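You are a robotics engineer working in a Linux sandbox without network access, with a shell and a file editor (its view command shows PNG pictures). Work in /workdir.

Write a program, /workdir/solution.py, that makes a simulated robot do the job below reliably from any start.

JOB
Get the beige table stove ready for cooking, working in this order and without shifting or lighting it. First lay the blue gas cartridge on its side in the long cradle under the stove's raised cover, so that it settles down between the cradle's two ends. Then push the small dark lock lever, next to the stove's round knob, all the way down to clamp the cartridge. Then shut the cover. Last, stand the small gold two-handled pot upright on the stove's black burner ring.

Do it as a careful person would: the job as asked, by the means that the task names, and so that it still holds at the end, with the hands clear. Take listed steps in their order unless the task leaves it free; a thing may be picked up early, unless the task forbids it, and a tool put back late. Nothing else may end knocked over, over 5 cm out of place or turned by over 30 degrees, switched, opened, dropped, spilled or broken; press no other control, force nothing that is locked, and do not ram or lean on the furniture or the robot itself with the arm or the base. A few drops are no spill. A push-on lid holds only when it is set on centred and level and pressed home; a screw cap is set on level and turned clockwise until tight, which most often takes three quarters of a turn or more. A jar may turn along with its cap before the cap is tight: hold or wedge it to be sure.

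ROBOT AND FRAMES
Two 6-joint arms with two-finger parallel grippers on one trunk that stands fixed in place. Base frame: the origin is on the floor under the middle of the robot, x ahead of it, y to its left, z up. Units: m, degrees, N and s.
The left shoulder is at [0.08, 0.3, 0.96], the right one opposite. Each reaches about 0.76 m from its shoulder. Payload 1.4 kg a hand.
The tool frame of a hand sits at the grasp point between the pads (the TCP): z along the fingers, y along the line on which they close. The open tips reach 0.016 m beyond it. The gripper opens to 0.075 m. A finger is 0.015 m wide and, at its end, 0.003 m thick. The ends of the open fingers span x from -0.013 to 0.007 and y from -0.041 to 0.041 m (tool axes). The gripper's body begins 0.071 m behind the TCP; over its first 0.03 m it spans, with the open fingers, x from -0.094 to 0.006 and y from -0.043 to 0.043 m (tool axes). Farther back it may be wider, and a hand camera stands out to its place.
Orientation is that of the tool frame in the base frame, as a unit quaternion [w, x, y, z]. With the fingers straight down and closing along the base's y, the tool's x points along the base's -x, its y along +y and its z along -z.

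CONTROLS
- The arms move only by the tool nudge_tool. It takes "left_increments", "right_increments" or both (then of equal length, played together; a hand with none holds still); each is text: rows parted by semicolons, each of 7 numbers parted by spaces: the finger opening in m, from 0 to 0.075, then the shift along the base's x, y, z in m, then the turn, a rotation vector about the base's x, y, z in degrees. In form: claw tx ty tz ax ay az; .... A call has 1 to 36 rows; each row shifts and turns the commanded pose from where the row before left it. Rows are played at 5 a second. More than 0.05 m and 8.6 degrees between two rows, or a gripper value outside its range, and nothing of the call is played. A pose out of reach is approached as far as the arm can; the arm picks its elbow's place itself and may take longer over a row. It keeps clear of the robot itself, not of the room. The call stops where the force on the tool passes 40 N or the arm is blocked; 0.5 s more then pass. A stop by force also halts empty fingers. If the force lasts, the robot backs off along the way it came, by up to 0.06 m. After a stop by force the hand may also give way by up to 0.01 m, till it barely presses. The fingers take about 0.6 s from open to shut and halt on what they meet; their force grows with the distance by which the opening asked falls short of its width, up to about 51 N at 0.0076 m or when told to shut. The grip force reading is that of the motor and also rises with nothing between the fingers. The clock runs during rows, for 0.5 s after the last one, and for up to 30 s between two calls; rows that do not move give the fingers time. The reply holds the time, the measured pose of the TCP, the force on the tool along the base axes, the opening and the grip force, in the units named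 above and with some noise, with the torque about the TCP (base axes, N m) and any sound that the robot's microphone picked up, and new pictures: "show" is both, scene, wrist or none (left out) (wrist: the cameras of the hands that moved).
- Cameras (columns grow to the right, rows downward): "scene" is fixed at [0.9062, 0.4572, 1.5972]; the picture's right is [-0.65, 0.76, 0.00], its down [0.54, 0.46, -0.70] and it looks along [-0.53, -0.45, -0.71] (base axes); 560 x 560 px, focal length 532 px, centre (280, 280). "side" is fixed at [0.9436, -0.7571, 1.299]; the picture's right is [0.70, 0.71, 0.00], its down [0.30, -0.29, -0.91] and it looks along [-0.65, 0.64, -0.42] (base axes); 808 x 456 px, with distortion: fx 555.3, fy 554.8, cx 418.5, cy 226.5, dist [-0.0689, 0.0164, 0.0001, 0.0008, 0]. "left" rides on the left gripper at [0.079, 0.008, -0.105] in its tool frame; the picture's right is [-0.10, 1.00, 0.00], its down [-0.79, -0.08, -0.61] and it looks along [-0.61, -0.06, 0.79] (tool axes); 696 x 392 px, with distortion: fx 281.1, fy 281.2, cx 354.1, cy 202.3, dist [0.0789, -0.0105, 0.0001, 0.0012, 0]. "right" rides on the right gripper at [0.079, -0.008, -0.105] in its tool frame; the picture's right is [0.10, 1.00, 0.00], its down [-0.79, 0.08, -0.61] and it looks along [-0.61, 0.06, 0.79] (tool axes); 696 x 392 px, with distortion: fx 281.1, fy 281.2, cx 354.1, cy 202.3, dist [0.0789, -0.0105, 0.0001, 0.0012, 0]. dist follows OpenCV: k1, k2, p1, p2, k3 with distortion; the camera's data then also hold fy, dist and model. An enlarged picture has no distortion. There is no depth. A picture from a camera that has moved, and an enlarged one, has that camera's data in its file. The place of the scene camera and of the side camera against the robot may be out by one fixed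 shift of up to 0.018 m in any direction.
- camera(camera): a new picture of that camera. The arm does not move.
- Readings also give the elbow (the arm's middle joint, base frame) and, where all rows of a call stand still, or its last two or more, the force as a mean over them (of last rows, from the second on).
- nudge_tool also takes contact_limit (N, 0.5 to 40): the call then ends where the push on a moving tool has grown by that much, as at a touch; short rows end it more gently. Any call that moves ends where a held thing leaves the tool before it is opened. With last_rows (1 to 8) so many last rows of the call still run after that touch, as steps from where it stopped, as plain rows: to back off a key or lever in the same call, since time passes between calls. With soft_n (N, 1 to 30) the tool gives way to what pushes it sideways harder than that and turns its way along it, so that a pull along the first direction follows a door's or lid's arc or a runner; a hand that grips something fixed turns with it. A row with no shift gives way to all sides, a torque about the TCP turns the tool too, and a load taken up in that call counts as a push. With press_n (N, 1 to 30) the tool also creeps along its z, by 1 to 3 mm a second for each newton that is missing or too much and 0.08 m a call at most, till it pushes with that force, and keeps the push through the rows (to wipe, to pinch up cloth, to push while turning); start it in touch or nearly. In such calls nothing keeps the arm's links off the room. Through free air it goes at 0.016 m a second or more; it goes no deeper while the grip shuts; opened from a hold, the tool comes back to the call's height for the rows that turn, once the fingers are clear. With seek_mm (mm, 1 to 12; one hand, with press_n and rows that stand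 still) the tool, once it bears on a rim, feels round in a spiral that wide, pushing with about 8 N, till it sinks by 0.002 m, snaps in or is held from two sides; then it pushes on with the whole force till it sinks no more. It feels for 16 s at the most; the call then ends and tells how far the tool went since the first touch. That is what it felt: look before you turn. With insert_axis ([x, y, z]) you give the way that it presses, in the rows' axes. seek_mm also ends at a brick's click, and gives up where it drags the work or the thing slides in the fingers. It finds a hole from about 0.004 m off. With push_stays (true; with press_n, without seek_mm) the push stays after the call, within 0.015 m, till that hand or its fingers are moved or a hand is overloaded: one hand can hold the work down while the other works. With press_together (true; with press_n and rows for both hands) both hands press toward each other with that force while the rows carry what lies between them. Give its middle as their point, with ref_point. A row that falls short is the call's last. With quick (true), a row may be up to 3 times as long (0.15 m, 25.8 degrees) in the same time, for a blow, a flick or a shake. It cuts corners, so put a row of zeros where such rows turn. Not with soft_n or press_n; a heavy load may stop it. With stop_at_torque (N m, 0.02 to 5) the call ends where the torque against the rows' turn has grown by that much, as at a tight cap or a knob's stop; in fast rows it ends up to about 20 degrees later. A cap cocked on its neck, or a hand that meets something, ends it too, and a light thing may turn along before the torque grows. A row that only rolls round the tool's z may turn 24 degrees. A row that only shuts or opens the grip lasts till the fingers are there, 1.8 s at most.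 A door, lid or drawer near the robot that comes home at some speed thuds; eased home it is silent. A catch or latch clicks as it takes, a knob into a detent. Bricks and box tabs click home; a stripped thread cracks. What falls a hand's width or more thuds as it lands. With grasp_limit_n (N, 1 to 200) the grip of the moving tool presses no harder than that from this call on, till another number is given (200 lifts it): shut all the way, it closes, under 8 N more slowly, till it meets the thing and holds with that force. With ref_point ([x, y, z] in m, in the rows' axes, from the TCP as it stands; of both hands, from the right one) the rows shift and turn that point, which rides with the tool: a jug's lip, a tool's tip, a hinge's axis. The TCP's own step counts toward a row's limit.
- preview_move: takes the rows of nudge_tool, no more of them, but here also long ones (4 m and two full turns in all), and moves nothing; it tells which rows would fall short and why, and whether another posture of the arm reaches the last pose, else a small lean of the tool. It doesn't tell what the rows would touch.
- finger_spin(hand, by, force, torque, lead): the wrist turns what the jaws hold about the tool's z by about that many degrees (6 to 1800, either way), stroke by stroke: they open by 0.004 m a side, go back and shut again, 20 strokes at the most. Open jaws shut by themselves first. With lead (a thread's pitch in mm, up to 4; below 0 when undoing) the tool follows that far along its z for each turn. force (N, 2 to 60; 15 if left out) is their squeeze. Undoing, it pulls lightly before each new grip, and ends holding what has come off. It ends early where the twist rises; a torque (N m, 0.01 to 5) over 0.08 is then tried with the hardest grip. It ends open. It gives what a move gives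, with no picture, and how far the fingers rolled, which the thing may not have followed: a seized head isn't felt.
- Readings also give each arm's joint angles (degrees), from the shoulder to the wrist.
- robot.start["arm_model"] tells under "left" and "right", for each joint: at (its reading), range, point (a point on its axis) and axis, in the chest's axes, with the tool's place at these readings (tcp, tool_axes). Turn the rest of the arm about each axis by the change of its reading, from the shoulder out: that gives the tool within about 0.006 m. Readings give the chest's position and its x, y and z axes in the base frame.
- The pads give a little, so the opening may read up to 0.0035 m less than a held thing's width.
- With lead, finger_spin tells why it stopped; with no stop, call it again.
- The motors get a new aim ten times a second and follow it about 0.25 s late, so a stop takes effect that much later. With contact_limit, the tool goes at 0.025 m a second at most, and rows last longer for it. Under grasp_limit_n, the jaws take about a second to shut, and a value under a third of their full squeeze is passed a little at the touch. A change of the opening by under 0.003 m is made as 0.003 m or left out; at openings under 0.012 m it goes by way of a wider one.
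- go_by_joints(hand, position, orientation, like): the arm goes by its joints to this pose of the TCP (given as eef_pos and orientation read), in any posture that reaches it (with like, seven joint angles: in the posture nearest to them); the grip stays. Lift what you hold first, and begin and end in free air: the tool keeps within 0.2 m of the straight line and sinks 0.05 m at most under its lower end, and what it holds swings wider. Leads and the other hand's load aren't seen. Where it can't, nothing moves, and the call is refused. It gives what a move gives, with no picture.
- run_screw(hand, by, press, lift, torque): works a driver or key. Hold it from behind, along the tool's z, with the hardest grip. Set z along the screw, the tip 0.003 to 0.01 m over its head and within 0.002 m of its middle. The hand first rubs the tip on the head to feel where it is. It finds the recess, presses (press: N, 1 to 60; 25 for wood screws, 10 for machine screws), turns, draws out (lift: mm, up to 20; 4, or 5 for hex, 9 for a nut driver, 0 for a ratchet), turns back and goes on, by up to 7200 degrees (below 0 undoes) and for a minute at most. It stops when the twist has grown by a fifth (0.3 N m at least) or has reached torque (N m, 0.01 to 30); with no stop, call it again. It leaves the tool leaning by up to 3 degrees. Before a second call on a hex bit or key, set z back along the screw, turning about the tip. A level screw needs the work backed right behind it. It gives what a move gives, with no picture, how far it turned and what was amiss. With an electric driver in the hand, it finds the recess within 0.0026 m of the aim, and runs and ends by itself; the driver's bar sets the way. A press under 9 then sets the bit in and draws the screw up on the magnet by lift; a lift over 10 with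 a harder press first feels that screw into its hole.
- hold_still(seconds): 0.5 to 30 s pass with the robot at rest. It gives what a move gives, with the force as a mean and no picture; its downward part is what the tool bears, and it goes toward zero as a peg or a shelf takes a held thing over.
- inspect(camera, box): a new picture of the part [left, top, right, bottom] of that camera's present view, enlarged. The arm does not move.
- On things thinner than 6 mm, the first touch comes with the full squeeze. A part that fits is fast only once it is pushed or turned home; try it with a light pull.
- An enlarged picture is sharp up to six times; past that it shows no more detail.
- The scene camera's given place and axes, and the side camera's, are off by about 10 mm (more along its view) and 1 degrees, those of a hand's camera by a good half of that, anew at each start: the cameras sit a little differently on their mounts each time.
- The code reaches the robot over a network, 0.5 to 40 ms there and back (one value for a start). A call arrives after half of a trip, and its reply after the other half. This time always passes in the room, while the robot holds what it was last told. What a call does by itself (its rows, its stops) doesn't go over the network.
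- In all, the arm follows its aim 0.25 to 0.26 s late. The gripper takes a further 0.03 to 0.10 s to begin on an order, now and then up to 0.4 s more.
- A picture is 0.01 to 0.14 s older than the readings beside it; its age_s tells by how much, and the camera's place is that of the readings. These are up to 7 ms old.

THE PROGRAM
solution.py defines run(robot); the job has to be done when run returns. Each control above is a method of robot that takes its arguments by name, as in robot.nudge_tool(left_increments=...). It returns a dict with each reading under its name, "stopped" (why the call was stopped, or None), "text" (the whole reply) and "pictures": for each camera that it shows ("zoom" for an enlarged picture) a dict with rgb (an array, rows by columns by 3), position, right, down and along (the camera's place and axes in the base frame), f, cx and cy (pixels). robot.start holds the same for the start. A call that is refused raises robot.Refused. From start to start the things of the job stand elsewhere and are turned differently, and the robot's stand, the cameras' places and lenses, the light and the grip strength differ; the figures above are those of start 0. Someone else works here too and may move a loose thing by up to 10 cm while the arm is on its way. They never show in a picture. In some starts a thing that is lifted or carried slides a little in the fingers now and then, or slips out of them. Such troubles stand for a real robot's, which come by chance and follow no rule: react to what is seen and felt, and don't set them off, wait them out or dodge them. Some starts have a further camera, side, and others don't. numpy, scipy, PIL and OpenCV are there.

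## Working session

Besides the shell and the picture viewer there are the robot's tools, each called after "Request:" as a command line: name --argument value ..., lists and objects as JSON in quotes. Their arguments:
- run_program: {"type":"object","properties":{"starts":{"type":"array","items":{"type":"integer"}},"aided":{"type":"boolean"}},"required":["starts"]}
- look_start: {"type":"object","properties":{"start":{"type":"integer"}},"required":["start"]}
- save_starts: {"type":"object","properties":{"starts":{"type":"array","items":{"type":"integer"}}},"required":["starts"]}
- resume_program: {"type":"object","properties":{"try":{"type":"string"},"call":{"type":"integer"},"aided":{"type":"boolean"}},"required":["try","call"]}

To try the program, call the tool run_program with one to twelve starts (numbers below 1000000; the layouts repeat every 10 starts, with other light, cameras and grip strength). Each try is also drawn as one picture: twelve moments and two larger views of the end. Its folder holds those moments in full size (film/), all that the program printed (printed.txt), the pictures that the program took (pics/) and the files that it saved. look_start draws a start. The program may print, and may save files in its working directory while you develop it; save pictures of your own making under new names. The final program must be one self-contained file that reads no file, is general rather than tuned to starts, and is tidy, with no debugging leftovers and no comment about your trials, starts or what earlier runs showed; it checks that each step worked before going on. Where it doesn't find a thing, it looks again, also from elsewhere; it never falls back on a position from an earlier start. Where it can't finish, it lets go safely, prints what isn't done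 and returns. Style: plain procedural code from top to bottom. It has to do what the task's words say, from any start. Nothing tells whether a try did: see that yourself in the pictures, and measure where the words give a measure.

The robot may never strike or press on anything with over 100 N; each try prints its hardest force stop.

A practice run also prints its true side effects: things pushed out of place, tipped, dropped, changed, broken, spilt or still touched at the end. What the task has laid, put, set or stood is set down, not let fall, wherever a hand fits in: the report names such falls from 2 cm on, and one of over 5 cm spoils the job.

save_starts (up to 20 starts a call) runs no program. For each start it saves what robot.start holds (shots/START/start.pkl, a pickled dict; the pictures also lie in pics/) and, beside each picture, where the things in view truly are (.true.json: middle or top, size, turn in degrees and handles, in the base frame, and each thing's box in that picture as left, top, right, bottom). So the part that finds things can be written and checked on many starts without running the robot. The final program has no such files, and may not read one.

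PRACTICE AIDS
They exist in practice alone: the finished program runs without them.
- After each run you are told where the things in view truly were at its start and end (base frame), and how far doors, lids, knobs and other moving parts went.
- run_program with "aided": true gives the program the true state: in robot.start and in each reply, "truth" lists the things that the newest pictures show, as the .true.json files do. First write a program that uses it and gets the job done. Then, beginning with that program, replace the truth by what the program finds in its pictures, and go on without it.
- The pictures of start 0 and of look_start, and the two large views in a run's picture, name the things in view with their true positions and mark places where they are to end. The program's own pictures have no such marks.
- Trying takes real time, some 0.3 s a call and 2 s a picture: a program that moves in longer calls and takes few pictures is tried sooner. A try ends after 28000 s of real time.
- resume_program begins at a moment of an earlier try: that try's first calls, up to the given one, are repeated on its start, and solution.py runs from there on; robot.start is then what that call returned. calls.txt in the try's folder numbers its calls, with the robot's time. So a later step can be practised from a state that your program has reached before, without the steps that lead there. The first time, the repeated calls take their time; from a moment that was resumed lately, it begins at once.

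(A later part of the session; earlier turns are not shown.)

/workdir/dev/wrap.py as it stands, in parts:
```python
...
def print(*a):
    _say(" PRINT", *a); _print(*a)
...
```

```bash
cd /workdir && cat src/d_arms.py src/z_run.py
```

```text
# ---------------------------------------------------------------- arms

# Covariance of a hand's errors before it has seen the stove: six joint offsets and a free twist.
UNCHECKED = np.diag(np.r_[0.5, 0.6, 0.8, 2, 2, 2, [0.015] * 3, 1, 1, 1] ** 2)


def new_hand(start, name):
    """A hand's state: its arm's geometry, what is known of its errors, and what it holds."""
    m = start["arm_model"][name]
    keep = [i for i, (low, high) in enumerate(m["range"]) if high > low]
    chest = frame(np.array(start["chest axes"]).T, start["chest position"])
    axes = np.array(m["axis"], float)[keep] @ chest[:3, :3].T
    u, _, vt = np.linalg.svd(np.array(m["tool_axes"]).T)
    return SimpleNamespace(
        name=name, keep=keep, home=np.array(m["at"], float)[keep], range=np.array(m["range"], float)[keep],
        axes=axes / np.linalg.norm(axes, axis=1)[:, None], points=apply(chest, np.array(m["point"])[keep]),
        tool=chest @ frame(u @ vt, m["tcp"]), opening=OPEN, held=None, grip=None, mount=None, looked=None,
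        error=np.zeros(12), cov=UNCHECKED.copy())


def forward(hand, q):
    """The tool's pose at these joint angles, the joints' places, and the tool's twist per degree of each."""
    R, t, axes, points = np.eye(3), np.zeros(3), [], []
    for axis, point, angle in zip(hand.axes, hand.points, q - hand.home):
        axes.append(R @ axis)
        points.append(R @ point + t)
        Q = turn(axis * angle)
        t, R = t + R @ (point - Q @ point), R @ Q
    T, axes, points = frame(R, t) @ hand.tool, np.array(axes), np.array(points)
    return T, points, np.c_[np.radians(np.cross(axes, T[:3, 3] - points)), axes].T


def error_map(hand, q):
    """Maps the hand's errors, an offset for each joint and a free twist, to its twist away from where it is read."""
    return np.c_[forward(hand, q)[2], np.eye(6)]


def truly_at(hand, q):
    T, points, J = forward(hand, q)
    return twisted(T, J @ hand.error[:6] + hand.error[6:]), points, J


def inverse(hand, T):
    """The joint angles that truly bring the tool to T, whatever their ranges; None if it is too far."""
    q, scale = hand.home.copy(), np.r_[1, 1, 1, [0.0035] * 3]
    for _ in range(30):
        now, _, J = truly_at(hand, q)
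        miss, J = np.r_[T[:3, 3] - now[:3, 3], turn_between(now, T)] * scale, J * scale[:, None]
        if np.linalg.norm(miss) < 2e-4:
            return (q + 180) % 360 - 180
        step = np.linalg.solve(J.T @ J + 3e-8 * np.eye(6), J.T @ miss)
        q += step * np.minimum(1, 25 / np.r_[[np.abs(step[:5]).max()] * 5, 1])
    return None


def slack(hand, T):
    """Degrees that the joints have to spare at this pose, the elbow's counted from nearly straight."""
    q = inverse(hand, T)
    if q is None:
        return -90.0
    return float(min((q - hand.range[:, 0]).min(), (hand.range[:, 1] - q).min(), (q[2] - 28) / 2))


def joints(w, hand):
    return np.array(w.now[hand.name + "_joint angles"], float)[hand.keep]


def width(w, hand):
    return float(w.now[hand.name + "_gripper_width"])


def read_pose(w, hand):
    a, b, c, d = w.now[hand.name + "_orientation"]
    return frame(Rotation.from_quat([b, c, d, a]).as_matrix(), w.now[hand.name + "_eef_pos"])


def tool_pose(w, hand):
    """Where the tool truly is, as far as is known."""
    return twisted(read_pose(w, hand), error_map(hand, joints(w, hand)) @ hand.error)


def outward(hand, p):
    """The level direction from the shoulder to a point, and the distance."""
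    d = (p - hand.points[0]) * [1, 1, 0]
    return d / np.linalg.norm(d), np.linalg.norm(d)


# ---------------------------------------------------------------- moves

def play(w, hand, rows, **options):
    """Play twists as rows; True if they all ran."""
    lines = ["%.4f " % hand.opening + " ".join("%.5f" % v for v in row) for row in rows]
    for i in range(0, len(lines), 36):
        w.now = w.robot.nudge_tool(**{hand.name + "_increments": ";".join(lines[i:i + 36])}, **options)
        if w.now["stopped"]:
            return False
    return True


def rows_along(poses, step):
    rows = []
    for A, B in zip(poses, poses[1:]):
        x = np.r_[B[:3, 3] - A[:3, 3], turn_between(A, B)]
        n = 1 + int(max(np.linalg.norm(x[:3]) / step, np.linalg.norm(x[3:]) / 8.4))
        rows += [x / n] * n
    return rows


def straight(w, hand, *poses, step=0.015, **options):
    """Move the tool in straight lines through these poses."""
    q = inverse(hand, poses[-1])
    error = error_map(hand, joints(w, hand) if q is None else q) @ hand.error
    return play(w, hand, rows_along([read_pose(w, hand)] + [twisted(T, -error) for T in poses], step), **options)


def settle(w, hand, T, within=0.002, tries=3):
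    """Go to a pose nearby and make up for the joints' friction. Where something is in the way, ease off."""
    for attempt in range(tries):
        before = tool_pose(w, hand)
        miss = T[:3, 3] - before[:3, 3]
        if np.linalg.norm(miss) < within and np.linalg.norm(turn_between(before, T)) < 1.2:
            return
        if not straight(w, hand, T):
            return
        left = np.linalg.norm(T[:3, 3] - tool_pose(w, hand)[:3, 3])
        stuck = attempt > 0 and left > max(0.009, 0.8 * np.linalg.norm(miss))
        if stuck or (miss[2] < 0 and w.now[hand.name + "_wrist_force"][2] > 13):
            play(w, hand, rows_along([np.eye(4), frame(p=-1.5 * miss)], 0.015))
            return


def set_grip(w, hand, opening, **options):
    hand.opening = float(np.clip(opening, 0, OPEN))
    play(w, hand, np.zeros((3, 6)), **options)


def stove_shape(w):
    return BODY + cover_shape(w.cover) + lever_shape(w.lever)


def loose_things(w, but=None):
    """The shapes of the cartridge and the pot where they were last seen, unless a hand holds them."""
    held = [hand.held for hand in w.hands.values()]
    return [s for name, T in w.things.items() if name != but and name not in held and T is not None
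            for s in placed(SHAPES[name], T)]


def obstacles(w):
    """The known things, and the space over the table behind the stove's back edge, where others may stand."""
    table, behind = block((-2, 2), (-2, 2), (-0.05, 0)), block((0.15, 2), (-2, 2), (-0.05, 0.065))
    return placed(stove_shape(w) + [table], w.stove) + loose_things(w), placed([behind], w.stove)


def over_stove(w, p, margin=0.0):
    x, y, _ = apply(np.linalg.inv(w.stove), p)
    return abs(x) < 0.135 + margin and abs(y) < 0.168 + margin


def hand_points(w, hand):
    held = [apply(hand.grip, skin(SHAPES[hand.held], 0.015))] if hand.held else []
    return np.vstack([skin(hand_shape(max(width(w, hand), 0 if hand.held else hand.opening)))] + held)


def within_reach(hand, T):
    """The pose, drawn toward the shoulder if that brings it within the arm's reach."""
    poses = (shifted(T, -pull * outward(hand, T[:3, 3])[0]) for pull in np.arange(0, 0.2, 0.015))
    return next((U for U in poses if slack(hand, U) > 3), T)


def travel(w, hand, goal):
    """Go through free air to a pose, over the things in the way."""
    start, points, groups = tool_pose(w, hand), hand_points(w, hand), obstacles(w)
    step = 0.022 if hand.held else 0.035
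    if slack(hand, goal) < 0:
        raise Failed("the %s hand can't reach the place" % hand.name)
    wanted = np.array([min(0.02, *(gap(solids, apply(T, points)) - 0.003 for T in (start, goal))) for solids in groups])
    ways = [[]]
    for height in (0.11, 0.14, 0.18, 0.21):
        a, b = (within_reach(hand, shifted(T, max(0, w.stove[2, 3] + height - apply(T, points)[:, 2].min()) * UP))
                for T in (start, goal))
        ways += [way for way in ([a], [b], [a, b]) if all(slack(hand, T) > 0 for T in way)]
    best, path = -np.inf, None
    for way in ways:
        corners = [joints(w, hand)] + [inverse(hand, T) for T in way + [goal]]
        qs = corners[:1]
        for q in corners[1:]:
            far = np.linalg.norm(forward(hand, q)[0][:3, 3] - forward(hand, qs[-1])[0][:3, 3])
            qs += list(np.linspace(qs[-1], q, 2 + int(max(1.15 * far / step, np.abs(q - qs[-1]).max() / 7)))[1:])
        swept = np.vstack([apply(truly_at(hand, a + t * (b - a))[0], points)
                           for a, b in zip(qs, qs[1:]) for t in (0.33, 0.67, 1)])
        room = np.array([gap(solids, swept) for solids in groups])
        spare = (room - wanted).min()
        if spare > best and room[0] >= min(wanted[0], 0.004):
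            best, path = spare, qs
        if spare >= 0:
            break
    if path is None:
        raise Failed("the %s hand has no free way" % hand.name)
    if not play(w, hand, rows_along([forward(hand, q)[0] for q in path], 0.049)):
        if hand.held:
            feel_grip(w, hand)
        raise Failed("the %s hand was stopped on its way" % hand.name)


# ---------------------------------------------------------------- the job

def new_world(robot):
    return SimpleNamespace(robot=robot, now=robot.start, stove=None, stove_in_doubt=True, cover=COVER_OPEN, lever=0.0,
                           things={"cartridge": None, "pot": None}, last={},
                           hands={name: new_hand(robot.start, name) for name in HANDS},
                           cameras=[name for name in ("scene", "side") if name in robot.start["pictures"]])


def get_ready(w):
    """Lift the hands clear, find the stove, and calibrate the hands' cameras over the table."""
    if w.stove_in_doubt:
        for hand in w.hands.values():
            back_off(w, hand)
        find_stove(w)
    for hand in w.hands.values():
        for swing in (15, 30, 0):
            park(w, hand, swing, 0.24, 0.2, 0)
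            if calibrate(w, hand):
                break
        park(w, hand)


def lower_and_open(w, hand):
    """Lower the held thing straight down till it bears on something, and let go."""
    lowest = apply(held_pose(w, hand), skin(SHAPES[hand.held]))[:, 2].min()
    down = frame(p=(w.stove[2, 3] - 0.015 - lowest) * UP)
    play(w, hand, rows_along([np.eye(4), down], 0.005), contact_limit=12)
    lose(w, hand.held, held_pose(w, hand))
    name, hand.held = hand.held, None
    set_grip(w, hand, OPENING[name])


def withdraw(w, hand):
    """Put what the hand holds back on the table, and take the hand away."""
    try:
        if hand.held:
            feel_grip(w, hand)
            back_off(w, hand)
            set_down(w, hand, plan_rest(w, hand, hand.held, [np.linalg.inv(hand.grip)]))
    except Failed as trouble:
        print("Also, %s." % trouble)
        if hand.held:
            lower_and_open(w, hand)
    if tool_pose(w, hand)[2, 3] < w.stove[2, 3] + 0.23:
        back_off(w, hand)
    park(w, hand)


def recover(w):
    """Get back to a state from which a step can begin: the stove's place known, both hands empty and clear."""
    if w.stove_in_doubt:
        find_stove(w)
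    for hand in w.hands.values():
        withdraw(w, hand)


def succeeds(w, step):
    """Try a step till it works, or has gone wrong in the same way four times."""
    troubles = []
    while len(troubles) < 12 and max(map(troubles.count, troubles), default=0) < 4:
        try:
            if troubles:
                recover(w)
            step(w)
            return True
        except (Failed, w.robot.Refused) as trouble:
            print("Trouble: %s." % trouble)
            troubles.append(str(trouble))
    return False


def run(robot):
    w = new_world(robot)
    steps = [(load_cartridge, "lay the cartridge in the cradle"), (lock_lever, "push the lock lever down"),
             (shut_cover, "shut the cover"), (place_pot, "stand the pot on the burner ring")]
    if succeeds(w, get_ready):
        while steps and succeeds(w, steps[0][0]):
            steps.pop(0)
    for hand in w.hands.values() if w.stove is not None else ():
        try:
            withdraw(w, hand)
        except (Failed, robot.Refused) as trouble:
            print("Trouble: %s." % trouble)
    print("Not done: %s." % "; ".join(words for _, words in steps) if steps else "The stove is ready for cooking.")
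```

```bash
cd /workdir && ls runs | tail -15; cat dev/lg.sh; cat dev/wrap.py; d=$(ls -d runs/027*63* | head -1); ls $d; grep -n "" $d/log.txt | grep -i -n "stop" | head
```

```text
025_start18
026_start49
026_start51
026_start57
026_start59
027_start60
027_start61
027_start62
027_start63
027_start64
027_start65
027_start66
027_start67
027_start68
027_start69
#!/bin/bash
# lg.sh run [from-pattern] [n] : the log without settle lines
sed -n "/${2:-.}/,\$p" /workdir/runs/$1/log.txt | grep -v "settle(straight).*g[0-9]*$" | sed -e 's/twist //; s/score /s/; s/seen /n/; s/\.0\b//g; s/, /,/g; s/  */ /g' | cut -c1-${4:-150} | head -${3:-60}

# ---- development wrapper (not part of the final program)
import pickle as _pk, time as _tm, traceback as _tb, sys as _sys
_log = open("log.txt", "w")
_n = [0]
_W = [None]
def _say(*a):
    _log.write(" ".join(str(x) for x in a) + "\n"); _log.flush()
def _mm(v): return np.round(np.asarray(v) * 1000, 1).tolist()
def _ps(T):
    w = _W[0]
    if T is None: return "None"
    U = relative(w.stove, T) if w is not None and w.stove is not None else T
    return "%s h%.1f p%.1f" % (_mm(U[:3, 3]), heading(U[:3, 0]), np.degrees(np.arcsin(U[2, 0])))
def _wrap(name, after):
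    f = globals()[name]
    def g(*a, **k):
        r = f(*a, **k); after(r, *a, **k); return r
    globals()[name] = g
def _after_world(r, *a): _W[0] = r
_wrap("new_world", _after_world)
def _after_play(r, w, hand, rows, **o):
    if np.abs(rows).max() == 0 and o.get("show"): return
    n = w.now
    _say("  t%.1f %s %s(%s) n%d d%s -> %s F%s w%.4f g%.0f%s%s" % (n["time"], hand.name[0], _sys._getframe(3).f_code.co_name, _sys._getframe(2).f_code.co_name, len(rows), _mm(np.sum(rows, 0)[:3]), _ps(tool_pose(w, hand)), n[hand.name + "_wrist_force"], width(w, hand), n[hand.name + "_finger_force"],
        " STOP " + str(n["stopped"]) if n["stopped"] else "", "".join(" | " + l for l in n["text"].split("\n") if "reach" in l or "sound" in l or "hear" in l)))
_wrap("play", _after_play)
def _after_align(r, view, model, T, cov, pivot=None, screens=(), tries=4, retries=0):
    who = _sys._getframe(2).f_code.co_name
    if who == "fit_can": who = _sys._getframe(4).f_code.co_name
    if who == "<genexpr>": who = "check_cradle"
    if who.startswith("search"): return
    _note(who, view, [(model, r.pose, screens)])
    _say("    #%d %s score %.2f seen %.0f odd %.1f twist %s %s -> %s" % (_n[0], who, r.score, r.seen, r.odd, _mm(r.twist[:3]), np.round(r.twist[3:], 1).tolist(), _ps(r.pose) if who not in ("look", "room_view", "calibrate") else ""))
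_wrap("align", _after_align)
def _after_fit_can(r, *a, **k):
    if not _sys._getframe(2).f_code.co_name.startswith("search"): _say("      band", r.band)
_wrap("fit_can", _after_fit_can)
def _note(who, view, items):
    _n[0] += 1
    im = np.clip(np.exp(view["log"]) - 25, 0, 255).astype(np.uint8)[..., ::-1].copy()
    im[view["valid"] == 0] //= 2
    for model, T, screens in items:
        for u in outline(view, model, T, screens)["uv"]:
            cv2.circle(im, tuple(np.rint(u * 8).astype(int).tolist()), 6, (0, 255, 0), -1, cv2.LINE_AA, 3)
    cv2.imwrite("d%03d_%s.jpg" % (_n[0], who), im)
def _after_search(shape):
    def after(r, view, middle, reach, screens, on_table):
        _note("search", view, [(wire(shape), r.pose, screens)] if r else [])
        _pk.dump(({k: (v.astype(np.float16) if k == "log" else v) for k, v in view.items() if k != "kept"}, middle, reach, _W[0].stove), open("s%03d.pkl" % _n[0], "wb"))
        _say("    #%d search" % _n[0], r and "score %.2f merit %.2f sure %d seen %.0f %s" % (r.score, r.merit, r.sure, r.seen, _ps(r.pose)))
    return after
_wrap("search_can", _after_search(CAN)); _wrap("search_pot", _after_search(POT))
for _name in ("plan_can_grasp", "plan_pot", "calibrate", "follow", "lever_depth", "cover_angle", "between_walls"):
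    if _name in globals():
        _wrap(_name, lambda r, *a, _name=_name, **k: _say(" =", _name, np.round(r, 3) if isinstance(r, (tuple, float)) and np.ndim(r[0] if isinstance(r, tuple) else r) == 0 else (r if isinstance(r, (bool, np.bool_)) or r is None else "")))
_wrap("find_stove", lambda r, w: _say(" = stove", np.round(w.stove[:3, 3], 4), round(heading(w.stove[:3, 0]), 1)))
_wrap("lever_depth", lambda r, w, view: _note("lever", view, [(wire(lever_shape(r or 0), 0.002), w.stove, placed(BODY, w.stove))]))
_wrap("cover_angle", lambda r, w, view: _note("cover", view, [(wire(cover_shape(r or 0)), w.stove, placed(BODY, w.stove))]))
_run = run
def run(robot):
    t = _tm.process_time()
    try:
        _run(robot)
    except Exception:
        _say(_tb.format_exc()); print(_tb.format_exc()[-600:])
    _say("cpu %.0f" % (_tm.process_time() - t))
_print = print
def print(*a):
    _say(" PRINT", *a); _print(*a)
_wrap("take", lambda r, *a, **k: _say(" = take True"))
calls.txt
d001_calibrate.jpg
d002_calibrate.jpg
d003_calibrate.jpg
d004_calibrate.jpg
d005_room_view.jpg
d006_search.jpg
d007_look.jpg
d008_search.jpg
d009_look.jpg
d010_follow.jpg
d011_look.jpg
d012_follow.jpg
d013_look.jpg
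d014_follow.jpg
d015_look.jpg
d016_check_grip.jpg
d017_look.jpg
d018_check_grip.jpg
d019_look.jpg
d020_check_grip.jpg
d021_look.jpg
d022_follow.jpg
d023_look.jpg
d024_follow.jpg
d025_look.jpg
d026_follow.jpg
d027_look.jpg
d028_check_grip.jpg
d029_look.jpg
d030_check_grip.jpg
d031_look.jpg
d032_check_grip.jpg
d033_look.jpg
d034_check_grip.jpg
d035_look.jpg
d036_check_grip.jpg
d037_look.jpg
d038_check_grip.jpg
d039_look.jpg
d040_lies_in_cradle.jpg
d041_lies_in_cradle.jpg
d042_lies_in_cradle.jpg
d043_lies_in_cradle.jpg
d044_lies_in_cradle.jpg
d045_look.jpg
d046_look.jpg
d047_look.jpg
d048_lever.jpg
d049_look.jpg
d050_cover.jpg
d051_look.jpg
d052_look.jpg
d053_look.jpg
d054_cover.jpg
d055_room_view.jpg
d056_search.jpg
d057_look.jpg
d058_search.jpg
d059_look.jpg
d060_follow.jpg
d061_look.jpg
d062_follow.jpg
d063_look.jpg
d064_follow.jpg
d065_look.jpg
d066_check_grip.jpg
d067_look.jpg
d068_check_grip.jpg
d069_look.jpg
d070_check_grip.jpg
d071_look.jpg
d072_check_grip.jpg
d073_look.jpg
d074_check_ring.jpg
film
film.png
log.txt
pics
printed.txt
s006.pkl
s008.pkl
s056.pkl
s058.pkl
solution.py
147:147:  t198.4 r lock_lever(press_down) n2 d[0.0, 0.0, -6.0] -> [-149.8, -84.2, 47.5] h-89.7 p1.1 F[-0.2, 0.0, 0.6] w0.0000 g0 STOP stopped in row 2 (right hand): the force on the tool passed its limit at 40 N (the readings are from after the stop); the commanded pose is now the measured one
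```

```bash
cd /workdir && for s in 60 61 62 63 64 65 66 67 68 69; do echo == $s; grep "press_down\|lever_depth" runs/027_start$s/log.txt | cut -c1-150 | sed -e 's/lock_lever(press_down)//; s/h-.* F/F/'; done; grep -n "LEVER" src/a_head.py src/b_models.py
```

```text
== 60
  t190.5 r  n8 d[0.0, 0.0, -28.3] -> [-153.4, -85.4, 58.5] F[-1.3, 0.2, 4.2] w0.0000 g40
  t191.6 r  n3 d[0.0, 0.0, -11.2] -> [-153.3, -85.5, 48.7] F[-1.1, 0.1, 6.3] w0.0000 g39
  t192.5 r  n2 d[0.0, 0.0, -6.0] -> [-153.2, -85.6, 46.4] F[-2.3, 0.2, 8.0] w0.0000 g40
  t193.4 r  n2 d[0.0, 0.0, -6.0] -> [-153.3, -85.5, 42.8] F[-2.5, 0.0, 8.9] w0.0000 g40
  t194.4 r  n2 d[0.0, 0.0, -6.0] -> [-153.4, -85.3, 42.4] F[-4.3, -1.7, 12.1] w0.0000 g40
  t196.1 r  n6 d[0.0, 0.0, 57.5] -> [-155.5, -89.1, 73.2] F[-0.5, 0.5, -3.5] w0.0000 g39
 = lever_depth 0.028
== 61
  t136.8 r  n8 d[0.0, 0.0, -28.3] -> [-153.4, -85.9, 60.0] F[-2.6, 0.0, 5.0] w0.0000 g41
  t138.1 r  n4 d[0.0, 0.0, -12.3] -> [-153.7, -85.7, 49.0] F[-1.9, 0.3, 7.4] w0.0000 g41
  t139.0 r  n2 d[0.0, 0.0, -6.0] -> [-153.6, -85.8, 45.3] F[-2.6, -0.2, 8.4] w0.0000 g41
  t139.9 r  n2 d[0.0, 0.0, -6.0] -> [-153.8, -85.7, 45.0] F[-3.1, 0.0, 11.2] w0.0000 g41
  t141.6 r  n6 d[0.0, 0.0, 52.5] -> [-154.6, -91.0, 74.2] F[-0.2, 0.3, -2.9] w0.0000 g41
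 = lever_depth 0.028
== 62
  t195.1 r  n7 d[0.0, 0.0, -28.0] -> [-153.6, -86.7, 58.7] F[-2.5, -0.2, 6.0] w0.0000 g42
  t196.2 r  n3 d[0.0, 0.0, -11.4] -> [-153.7, -86.1, 48.8] F[-1.7, -1.5, 6.0] w0.0000 g43
  t197.2 r  n2 d[0.0, 0.0, -6.0] -> [-153.7, -86.4, 44.9] F[-2.2, 1.7, 7.7] w0.0000 g43
  t198.2 r  n2 d[0.0, 0.0, -6.0] -> [-153.8, -86.2, 44.4] F[-3.7, -0.3, 11.4] w0.0000 g43
  t199.9 r  n6 d[0.0, 0.0, 51.3] -> [-155.5, -90.2, 74.8] F[-1.4, -1.5, -2.1] w0.0000 g43
 = lever_depth 0.029
== 63
  t195.3 r  n8 d[0.0, 0.0, -28.3] -> [-152.2, -85.0, 59.4] F[-0.2, 1.2, 4.3] w0.0000 g40
  t196.4 r  n3 d[0.0, 0.0, -11.9] -> [-152.3, -84.7, 47.7] F[-0.8, -1.0, 5.6] w0.0000 g39
  t197.3 r  n2 d[0.0, 0.0, -6.0] -> [-151.9, -85.3, 47.5] F[-2.4, -0.3, 9.2] w0.0000 g39
  t198.4 r  n2 d[0.0, 0.0, -6.0] -> [-149.8, -84.2, 47.5] F[-0.2, 0.0, 0.6] w0.0000 g0 STOP stopped in row 2 (right 
  t199.8 r  n4 d[0.0, 0.0, 35.4] -> [-153.2, -88.3, 72.3] F[1.1, 0.2, -1.8] w0.0000 g0
 = lever_depth 0.028
== 64
  t204.1 r  n8 d[0.0, 0.0, -28.1] -> [-154.1, -85.3, 60.5] F[-0.5, 0.3, 5.4] w0.0000 g36
  t205.4 r  n4 d[0.0, 0.0, -12.7] -> [-153.7, -85.9, 48.7] F[-3.3, -3.1, 4.8] w0.0000 g37
  t206.3 r  n2 d[0.0, 0.0, -6.0] -> [-153.7, -85.5, 47.4] F[-1.5, -1.1, 8.0] w0.0000 g37
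  t207.3 r  n2 d[0.0, 0.0, -6.0] -> [-153.5, -85.9, 43.5] F[-2.1, -1.3, 8.7] w0.0000 g37
  t208.2 r  n2 d[0.0, 0.0, -6.0] -> [-154.0, -85.5, 43.2] F[-4.0, -1.3, 10.7] w0.0000 g37
  t209.1 r  n2 d[0.0, 0.0, -6.0] -> [-153.9, -85.4, 42.5] F[-5.0, -1.8, 14.1] w0.0000 g36
  t211.0 r  n7 d[0.0, 0.0, 64.8] -> [-156.6, -89.4, 71.4] F[-1.5, -2.0, -3.1] w0.0000 g36
 = lever_depth 0.028
== 65
  t180.2 r  n8 d[0.0, 0.0, -28.5] -> [-153.7, -86.6, 58.5] F[-1.1, 0.2, 3.1] w0.0000 g42
  t181.3 r  n3 d[0.0, 0.0, -11.3] -> [-153.8, -86.8, 48.5] F[-1.3, 0.9, 5.4] w0.0000 g41
  t182.2 r  n2 d[0.0, 0.0, -6.0] -> [-153.8, -86.9, 48.3] F[-2.5, 0.1, 8.3] w0.0000 g42
  t183.2 r  n2 d[0.0, 0.0, -6.0] -> [-153.3, -86.8, 44.3] F[-2.9, -0.1, 9.9] w0.0000 g42
  t184.1 r  n2 d[0.0, 0.0, -6.0] -> [-153.7, -86.8, 43.6] F[-6.4, -0.5, 13.9] w0.0000 g42
  t185.8 r  n6 d[0.0, 0.0, 57.7] -> [-155.6, -89.2, 72.6] F[0.9, 0.3, -2.0] w0.0000 g42
 = lever_depth 0.028
== 66
  t182.2 r  n7 d[0.0, 0.0, -26.9] -> [-153.7, -86.6, 59.5] F[-0.7, 0.1, 5.0] w0.0000 g41
  t183.3 r  n3 d[0.0, 0.0, -11.9] -> [-153.8, -86.8, 47.7] F[-1.1, 0.4, 6.1] w0.0000 g41
  t184.2 r  n2 d[0.0, 0.0, -6.0] -> [-153.5, -86.9, 47.0] F[-1.7, -1.0, 8.4] w0.0000 g40
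  t185.1 r  n2 d[0.0, 0.0, -6.0] -> [-153.3, -87.0, 43.2] F[-2.7, 0.1, 9.8] w0.0000 g42
  t186.1 r  n2 d[0.0, 0.0, -6.0] -> [-153.4, -86.8, 42.9] F[-3.8, -1.3, 13.5] w0.0000 g41
  t187.8 r  n6 d[0.0, 0.0, 56.8] -> [-156.7, -91.2, 74.3] F[0.1, -0.1, -4.5] w0.0000 g41
 = lever_depth 0.028
== 67
  t188.6 r  n7 d[0.0, 0.0, -27.3] -> [-153.0, -85.7, 58.2] F[-1.0, 0.1, 4.3] w0.0000 g43
  t189.7 r  n3 d[0.0, 0.0, -11.0] -> [-153.3, -85.5, 47.7] F[-0.8, -0.3, 5.4] w0.0000 g43
  t190.6 r  n2 d[0.0, 0.0, -6.0] -> [-153.0, -85.9, 46.7] F[-3.8, -1.5, 8.8] w0.0000 g43
  t191.5 r  n2 d[0.0, 0.0, -6.0] -> [-153.0, -85.8, 42.9] F[-2.7, -0.2, 10.9] w0.0000 g44
  t192.4 r  n2 d[0.0, 0.0, -6.0] -> [-153.0, -85.7, 42.4] F[-5.5, -1.7, 14.3] w0.0000 g44
  t194.2 r  n6 d[0.0, 0.0, 56.3] -> [-155.2, -90.2, 73.3] F[-1.1, -0.3, -2.2] w0.0000 g43
 = lever_depth 0.028
== 68
  t173.5 r  n8 d[0.0, 0.0, -28.9] -> [-153.9, -85.5, 58.8] F[-1.4, -0.3, 4.0] w0.0000 g46
  t174.6 r  n3 d[0.0, 0.0, -11.5] -> [-153.9, -85.2, 48.1] F[-1.3, 0.9, 6.2] w0.0000 g45
  t175.5 r  n2 d[0.0, 0.0, -6.0] -> [-153.9, -85.2, 44.0] F[-2.8, 0.5, 7.8] w0.0000 g46
  t176.4 r  n2 d[0.0, 0.0, -6.0] -> [-153.8, -85.2, 43.7] F[-4.2, 0.4, 11.7] w0.0000 g46
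  t178.2 r  n6 d[0.0, 0.0, 52.4] -> [-156.0, -90.0, 76.5] F[-0.3, -0.4, -2.8] w0.0000 g46
 = lever_depth 0.028
== 69
  t142.9 r  n7 d[0.0, 0.0, -27.7] -> [-154.0, -86.0, 58.5] F[-1.4, 1.6, 3.5] w0.0000 g34
  t144.0 r  n3 d[0.0, 0.0, -11.3] -> [-154.0, -85.8, 48.1] F[-1.4, -0.7, 4.8] w0.0000 g34
  t145.0 r  n2 d[0.0, 0.0, -6.0] -> [-154.1, -85.6, 46.5] F[-2.4, 0.3, 8.0] w0.0000 g34
  t145.8 r  n2 d[0.0, 0.0, -6.0] -> [-152.2, -84.3, 46.3] F[0.0, -0.1, 0.7] w0.0000 g0 STOP stopped in row 2 (right 
  t147.2 r  n4 d[0.0, 0.0, 35.7] -> [-155.7, -88.7, 74.0] F[-0.9, -0.5, -2.1] w0.0000 g0
 = lever_depth 0.028
src/a_head.py:23:LEVER = np.array([-0.150, -0.086, 0.057])
src/a_head.py:24:LEVER_TRAVEL = 0.028
```

```bash
cd /workdir && grep -n "" runs/027_start63/calls.txt | awk -F'[ :]' '1' | grep -E "19[3-9]\.[0-9]" | cut -c1-200; echo; grep -E "14[1-7]\.[0-9]" runs/027_start69/calls.txt | cut -c1-200; cat runs/027_start63/printed.txt; cat build.sh
```

```text
95:95 193.2 s nudge_tool
96:96 195.3 s nudge_tool
97:97 196.4 s nudge_tool
98:98 197.3 s nudge_tool
99:99 198.4 s nudge_tool
100:100 199.8 s nudge_tool

70 142.9 s nudge_tool
71 144.0 s nudge_tool
72 145.0 s nudge_tool
73 145.8 s nudge_tool
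74 147.2 s nudge_tool
The stove is ready for cooking.
#!/bin/bash
cd /workdir; cat src/[a-z]_*.py > final.py
if [ "$1" = final ]; then cp final.py solution.py; else cat final.py $@ dev/wrap.py > solution.py; fi
python3 -m pyflakes final.py 2>/dev/null; python3 -c "import solution" && rm -f log.txt
```

```bash
cd /workdir && cat > solution.py <<'EOF'
def run(robot):
    def show(r):
        print(r["time"], r["right_eef_pos"], r["right_wrist_force"], r["stopped"], [l for l in r["text"].split("\n") if "sound" in l or "hear" in l])
    show(robot.start)
    for i in range(3):
        r = robot.nudge_tool(right_increments="0 0 0 -0.003 0 0 0;0 0 0 -0.003 0 0 0")
        show(r)
        if r["stopped"]: break
    r = robot.nudge_tool(right_increments="0 0 0 0.02 0 0 0;0 0 0 0.02 0 0 0")
EOF
```

```text
(no output)
```

Request:
resume_program --try "027_start63" --call 98

```text
start 63: the program ran to its end; ended at 201 s after 4 calls; force stops 0; side effects: none; picture: runs/028_start63/film.png
truly, at the start (base frame, m): gas cartridge middle [0.525, -0.275, 0.813], turned -48.0 degrees; cartridge bay top [0.533, -0.115, 0.796], turned -90.0 degrees; cartridge lock lever middle [0.375, -0.084, 0.834], slid to 0.0 (shut 0.0, open 0.028); cartridge cover middle [0.522, -0.203, 0.891], turned to 115.0 degrees (shut 0.0, open 115.0); small pot middle [0.489, 0.442, 0.818], turned 159.0 degrees; table stove ring top [0.522, 0.05, 0.895], turned -90.0 degrees; table stove knob middle [0.378, -0.13, 0.822], turned to 0.0 degrees (shut 0.0, open 150.0); table stove gas inlet middle [0.426, -0.115, 0.829], slid to -0.0 (shut 0.0, open 0.009); table stove middle [0.522, 0.002, 0.837], turned -90.0 degrees; cartridge clamp plate middle [0.644, -0.115, 0.825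], slid to 0.0 (shut 0.0, open 0.028); steel rice bowl middle [0.695, 0.435, 0.808], turned -90.0 degrees; lettuce leaf middle [0.74, -0.38, 0.79], turned -10.0 degrees; chilli pouch middle [0.73, -0.19, 0.79], turned 0.0 degrees; kelp pouch middle [0.73, -0.19, 0.783], turned 0.0 degrees; basket middle [0.74, -0.435, 0.8], turned -90.0 degrees; lettuce leaf middle [0.741, -0.485, 0.787], turned -10.0 degrees
truly, at the end (base frame, m): gas cartridge middle [0.52, -0.116, 0.829], turned -90.0 degrees; cartridge bay top [0.533, -0.115, 0.796], turned -90.0 degrees; cartridge lock lever middle [0.375, -0.084, 0.806], slid to 0.0278 (shut 0.0, open 0.028); cartridge cover middle [0.522, -0.203, 0.891], turned to 115.0 degrees (shut 0.0, open 115.0); small pot middle [0.489, 0.442, 0.818], turned 159.0 degrees; table stove ring top [0.522, 0.05, 0.895], turned -90.0 degrees; table stove knob middle [0.379, -0.13, 0.822], turned to 0.0 degrees (shut 0.0, open 150.0); table stove gas inlet middle [0.422, -0.115, 0.829], slid to 0.0037 (shut 0.0, open 0.009); table stove middle [0.522, 0.003, 0.837], turned -90.0 degrees; cartridge clamp plate middle [0.616, -0.115, 0.825], slid to 0.0278 (shut 0.0, open 0.028); chilli pouch middle [0.73, -0.19, 0.79], turned 0.0 degrees; kelp pouch middle [0.73, -0.19, 0.783], turned 0.0 degrees
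truly, parts that move: cartridge lock lever slides from 0 (shut) to 28 (open) mm: 0 at the start, 0 to 28 on the way, 27.8 at the end; cartridge cover turns from 0 (shut) to 115 (open) degrees: 115 at the start, 115 to 115 on the way, 115 at the end; table stove knob turns from 0 (shut) to 150 (open) degrees: 0 at the start, 0 to 0 on the way, 0 at the end; table stove gas inlet slides from 0 (shut) to 9 (open) mm: -0 at the start, -0 to 3.9 on the way, 3.7 at the end; cartridge clamp plate slides from 0 (shut) to 28 (open) mm: 0 at the start, 0 to 28 on the way, 27.8 at the end; floor fan vanes turns from 0 (shut) to 180 (open) degrees: 0 at the start, 0 to 0 on the way, 0 at the end
197.3 [0.3668, -0.0773, 0.8339] [-2.1, -0.8, 7.7] None []
198.2 [0.3669, -0.0773, 0.8301] [-2.1, -0.1, 9.8] None []
199.2 [0.3668, -0.0774, 0.8296] [-5.0, -1.2, 13.2] None []
200.1 [0.3666, -0.077, 0.829] [-6.0, -1.0, 15.1] None []
```

```bash
cd /workdir && cat > solution.py <<'EOF'
def run(robot):
    def show(r):
        print(r["time"], r["right_eef_pos"], r["right_wrist_force"], r["stopped"], [l for l in r["text"].split("\n") if "sound" in l or "hear" in l])
    show(robot.start)
    for i in range(2):
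        r = robot.nudge_tool(right_increments="0 0 0 -0.003 0 0 0;0 0 0 -0.003 0 0 0", contact_limit=8)
        show(r)
        if r["stopped"]: break
    r = robot.nudge_tool(right_increments="0 0 0 0.02 0 0 0;0 0 0 0.02 0 0 0")
EOF
```

```text
(no output)
```

Request:
resume_program --try "027_start63" --call 98

```text
start 63: the program ran to its end; ended at 200 s after 3 calls; force stops 0; side effects: none; picture: runs/029_start63/film.png
truly, at the start (base frame, m): gas cartridge middle [0.525, -0.275, 0.813], turned -48.0 degrees; cartridge bay top [0.533, -0.115, 0.796], turned -90.0 degrees; cartridge lock lever middle [0.375, -0.084, 0.834], slid to 0.0 (shut 0.0, open 0.028); cartridge cover middle [0.522, -0.203, 0.891], turned to 115.0 degrees (shut 0.0, open 115.0); small pot middle [0.489, 0.442, 0.818], turned 159.0 degrees; table stove ring top [0.522, 0.05, 0.895], turned -90.0 degrees; table stove knob middle [0.378, -0.13, 0.822], turned to 0.0 degrees (shut 0.0, open 150.0); table stove gas inlet middle [0.426, -0.115, 0.829], slid to -0.0 (shut 0.0, open 0.009); table stove middle [0.522, 0.002, 0.837], turned -90.0 degrees; cartridge clamp plate middle [0.644, -0.115, 0.825], slid to 0.0 (shut 0.0, open 0.028); steel rice bowl middle [0.695, 0.435, 0.808], turned -90.0 degrees; lettuce leaf middle [0.74, -0.38, 0.79], turned -10.0 degrees; chilli pouch middle [0.73, -0.19, 0.79], turned 0.0 degrees; kelp pouch middle [0.73, -0.19, 0.783], turned 0.0 degrees; basket middle [0.74, -0.435, 0.8], turned -90.0 degrees; lettuce leaf middle [0.741, -0.485, 0.787], turned -10.0 degrees
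truly, at the end (base frame, m): gas cartridge middle [0.52, -0.116, 0.829], turned -90.0 degrees; cartridge lock lever middle [0.375, -0.084, 0.806], slid to 0.0278 (shut 0.0, open 0.028); cartridge cover middle [0.522, -0.203, 0.891], turned to 115.0 degrees (shut 0.0, open 115.0); small pot middle [0.489, 0.442, 0.818], turned 159.0 degrees; table stove ring top [0.522, 0.05, 0.895], turned -90.0 degrees; table stove knob middle [0.378, -0.13, 0.822], turned to 0.0 degrees (shut 0.0, open 150.0); table stove gas inlet middle [0.422, -0.115, 0.829], slid to 0.0037 (shut 0.0, open 0.009); table stove middle [0.522, 0.003, 0.837], turned -90.0 degrees; cartridge clamp plate middle [0.616, -0.115, 0.825], slid to 0.0278 (shut 0.0, open 0.028); chilli pouch middle [0.73, -0.19, 0.79], turned 0.0 degrees; kelp pouch middle [0.73, -0.19, 0.783], turned 0.0 degrees
truly, parts that move: cartridge lock lever slides from 0 (shut) to 28 (open) mm: 0 at the start, 0 to 28 on the way, 27.8 at the end; cartridge cover turns from 0 (shut) to 115 (open) degrees: 115 at the start, 115 to 115 on the way, 115 at the end; table stove knob turns from 0 (shut) to 150 (open) degrees: 0 at the start, 0 to 0 on the way, 0 at the end; table stove gas inlet slides from 0 (shut) to 9 (open) mm: -0 at the start, -0 to 3.9 on the way, 3.7 at the end; cartridge clamp plate slides from 0 (shut) to 28 (open) mm: 0 at the start, 0 to 28 on the way, 27.8 at the end
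197.3 [0.3668, -0.0773, 0.8339] [-2.1, -0.8, 7.7] None []
198.2 [0.3669, -0.0773, 0.8301] [-2.1, -0.1, 9.8] None []
199.2 [0.3668, -0.0774, 0.8296] [-5.0, -1.2, 13.2] None []
```

```bash
cd /workdir && cat > solution.py <<'EOF'
def run(robot):
    def show(r):
        print(r["time"], r["right_eef_pos"], r["right_wrist_force"], r["right_finger_force"], r["stopped"], [l for l in r["text"].split("\n") if "sound" in l or "hear" in l])
    show(robot.start)
    for i in range(2):
        r = robot.nudge_tool(right_increments="0.0000 0 0 -0.003 0 0 0;0.0000 0 0 -0.003 0 0 0")
        show(r)
        if r["stopped"]: break
    r = robot.nudge_tool(right_increments="0 0 0 0.02 0 0 0;0 0 0 0.02 0 0 0")
EOF
```

```text
(no output)
```

Request:
resume_program --try "027_start69" --call 72

```text
start 69: the program ran to its end; ended at 147 s after 2 calls; force stops 1, the hardest at 40 N; side effects: none; picture: runs/030_start69/film.png
truly, at the start (base frame, m): gas cartridge middle [0.434, -0.301, 0.813], turned -136.0 degrees; cartridge bay top [0.483, -0.115, 0.796], turned -90.0 degrees; cartridge lock lever middle [0.325, -0.084, 0.834], slid to 0.0 (shut 0.0, open 0.028); cartridge cover middle [0.472, -0.203, 0.891], turned to 115.0 degrees (shut 0.0, open 115.0); small pot middle [0.415, 0.331, 0.818], turned -147.0 degrees; table stove ring top [0.472, 0.05, 0.895], turned -90.0 degrees; table stove knob middle [0.328, -0.13, 0.822], turned to 0.0 degrees (shut 0.0, open 150.0); table stove gas inlet middle [0.376, -0.115, 0.829], slid to -0.0 (shut 0.0, open 0.009); cartridge clamp plate middle [0.594, -0.115, 0.825], slid to 0.0 (shut 0.0, open 0.028); table stove middle [0.472, 0.002, 0.837], turned -90.0 degrees; steel rice bowl middle [0.645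, 0.435, 0.808], turned -90.0 degrees; lettuce leaf middle [0.69, -0.38, 0.79], turned -10.0 degrees; chilli pouch middle [0.68, -0.19, 0.79], turned 0.0 degrees; kelp pouch middle [0.68, -0.19, 0.783], turned 0.0 degrees; basket middle [0.69, -0.435, 0.8], turned -90.0 degrees; lettuce leaf middle [0.691, -0.485, 0.787], turned -10.0 degrees
truly, at the end (base frame, m): gas cartridge middle [0.47, -0.112, 0.829], turned -90.0 degrees; cartridge bay top [0.483, -0.115, 0.796], turned -90.0 degrees; cartridge lock lever middle [0.325, -0.084, 0.806], slid to 0.0279 (shut 0.0, open 0.028); cartridge cover middle [0.472, -0.203, 0.891], turned to 115.0 degrees (shut 0.0, open 115.0); small pot middle [0.415, 0.331, 0.818], turned -147.0 degrees; table stove ring top [0.472, 0.05, 0.895], turned -90.0 degrees; table stove knob middle [0.328, -0.13, 0.822], turned to 0.0 degrees (shut 0.0, open 150.0); table stove gas inlet middle [0.372, -0.115, 0.829], slid to 0.0038 (shut 0.0, open 0.009); table stove middle [0.472, 0.002, 0.837], turned -90.0 degrees; cartridge clamp plate middle [0.566, -0.115, 0.825], slid to 0.0279 (shut 0.0, open 0.028); chilli pouch middle [0.68, -0.19, 0.79], turned 0.0 degrees; kelp pouch middle [0.68, -0.19, 0.783], turned 0.0 degrees
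truly, parts that move: cartridge lock lever slides from 0 (shut) to 28 (open) mm: 0 at the start, 0 to 27.9 on the way, 27.9 at the end; cartridge cover turns from 0 (shut) to 115 (open) degrees: 115 at the start, 115 to 115 on the way, 115 at the end; table stove knob turns from 0 (shut) to 150 (open) degrees: 0 at the start, 0 to 0 on the way, 0 at the end; table stove gas inlet slides from 0 (shut) to 9 (open) mm: -0 at the start, -0 to 3.8 on the way, 3.8 at the end; cartridge clamp plate slides from 0 (shut) to 28 (open) mm: 0 at the start, 0 to 27.9 on the way, 27.9 at the end; floor fan vanes turns from 0 (shut) to 180 (open) degrees: 0 at the start, 0 to 0 on the way, 0 at the end
145.0 [0.3216, -0.0881, 0.8257] [-1.3, -0.5, 7.2] 34.0 None []
145.8 [0.3236, -0.0866, 0.8254] [0.5, 0.7, 0.6] 0.0 stopped in row 2 (right hand): the force on the tool passed its limit at 40 N (the readings are from after the stop); the commanded pose is now the measured one []
```

```bash
cd /workdir && cat > solution.py <<'EOF'
def run(robot):
    def show(r):
        print(r["time"], r["right_eef_pos"], r["right_wrist_force"], r["right_finger_force"], r["stopped"], [l for l in r["text"].split("\n") if "sound" in l or "hear" in l])
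    show(robot.start)
    for i in range(4):
        r = robot.nudge_tool(right_increments=";".join(["0.0000 0 0 -0.0007 0 0 0"] * 4))
        show(r)
        if r["stopped"]: break
    r = robot.nudge_tool(right_increments="0 0 0 0.02 0 0 0;0 0 0 0.02 0 0 0")
EOF
```

```text
(no output)
```

Request:
resume_program --try "027_start69" --call 72

```text
start 69: the program ran to its end; ended at 151 s after 5 calls; force stops 0; side effects: none; picture: runs/031_start69/film.png
truly, at the start (base frame, m): gas cartridge middle [0.434, -0.301, 0.813], turned -136.0 degrees; cartridge bay top [0.483, -0.115, 0.796], turned -90.0 degrees; cartridge lock lever middle [0.325, -0.084, 0.834], slid to 0.0 (shut 0.0, open 0.028); cartridge cover middle [0.472, -0.203, 0.891], turned to 115.0 degrees (shut 0.0, open 115.0); small pot middle [0.415, 0.331, 0.818], turned -147.0 degrees; table stove ring top [0.472, 0.05, 0.895], turned -90.0 degrees; table stove knob middle [0.328, -0.13, 0.822], turned to 0.0 degrees (shut 0.0, open 150.0); table stove gas inlet middle [0.376, -0.115, 0.829], slid to -0.0 (shut 0.0, open 0.009); cartridge clamp plate middle [0.594, -0.115, 0.825], slid to 0.0 (shut 0.0, open 0.028); table stove middle [0.472, 0.002, 0.837], turned -90.0 degrees; steel rice bowl middle [0.645, 0.435, 0.808], turned -90.0 degrees; lettuce leaf middle [0.69, -0.38, 0.79], turned -10.0 degrees; chilli pouch middle [0.68, -0.19, 0.79], turned 0.0 degrees; kelp pouch middle [0.68, -0.19, 0.783], turned 0.0 degrees; basket middle [0.69, -0.435, 0.8], turned -90.0 degrees; lettuce leaf middle [0.691, -0.485, 0.787], turned -10.0 degrees
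truly, at the end (base frame, m): gas cartridge middle [0.47, -0.112, 0.829], turned -90.0 degrees; cartridge lock lever middle [0.325, -0.084, 0.806], slid to 0.0278 (shut 0.0, open 0.028); cartridge cover middle [0.472, -0.203, 0.891], turned to 115.0 degrees (shut 0.0, open 115.0); small pot middle [0.415, 0.331, 0.818], turned -147.0 degrees; table stove ring top [0.472, 0.05, 0.895], turned -90.0 degrees; table stove knob middle [0.328, -0.13, 0.822], turned to 0.0 degrees (shut 0.0, open 150.0); table stove gas inlet middle [0.372, -0.115, 0.829], slid to 0.0037 (shut 0.0, open 0.009); table stove middle [0.472, 0.002, 0.837], turned -90.0 degrees; cartridge clamp plate middle [0.566, -0.115, 0.825], slid to 0.0278 (shut 0.0, open 0.028); chilli pouch middle [0.68, -0.19, 0.79], turned 0.0 degrees; kelp pouch middle [0.68, -0.19, 0.783], turned 0.0 degrees
truly, parts that move: cartridge lock lever slides from 0 (shut) to 28 (open) mm: 0 at the start, 0 to 28 on the way, 27.8 at the end; cartridge cover turns from 0 (shut) to 115 (open) degrees: 115 at the start, 115 to 115 on the way, 115 at the end; table stove knob turns from 0 (shut) to 150 (open) degrees: 0 at the start, 0 to 0 on the way, 0 at the end; table stove gas inlet slides from 0 (shut) to 9 (open) mm: -0 at the start, -0 to 3.9 on the way, 3.7 at the end; cartridge clamp plate slides from 0 (shut) to 28 (open) mm: 0 at the start, 0 to 28 on the way, 27.8 at the end
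145.0 [0.3216, -0.0881, 0.8257] [-1.3, -0.5, 7.2] 34.0 None []
146.3 [0.3218, -0.0879, 0.8224] [-2.1, 0.4, 8.1] 34.1 None []
147.6 [0.3218, -0.0878, 0.8221] [-3.9, -0.1, 10.0] 34.3 None []
149.0 [0.3218, -0.0878, 0.822] [-4.5, -0.4, 11.3] 34.4 None []
150.3 [0.3218, -0.0878, 0.8219] [-5.5, -0.4, 13.6] 34.3 None []
```

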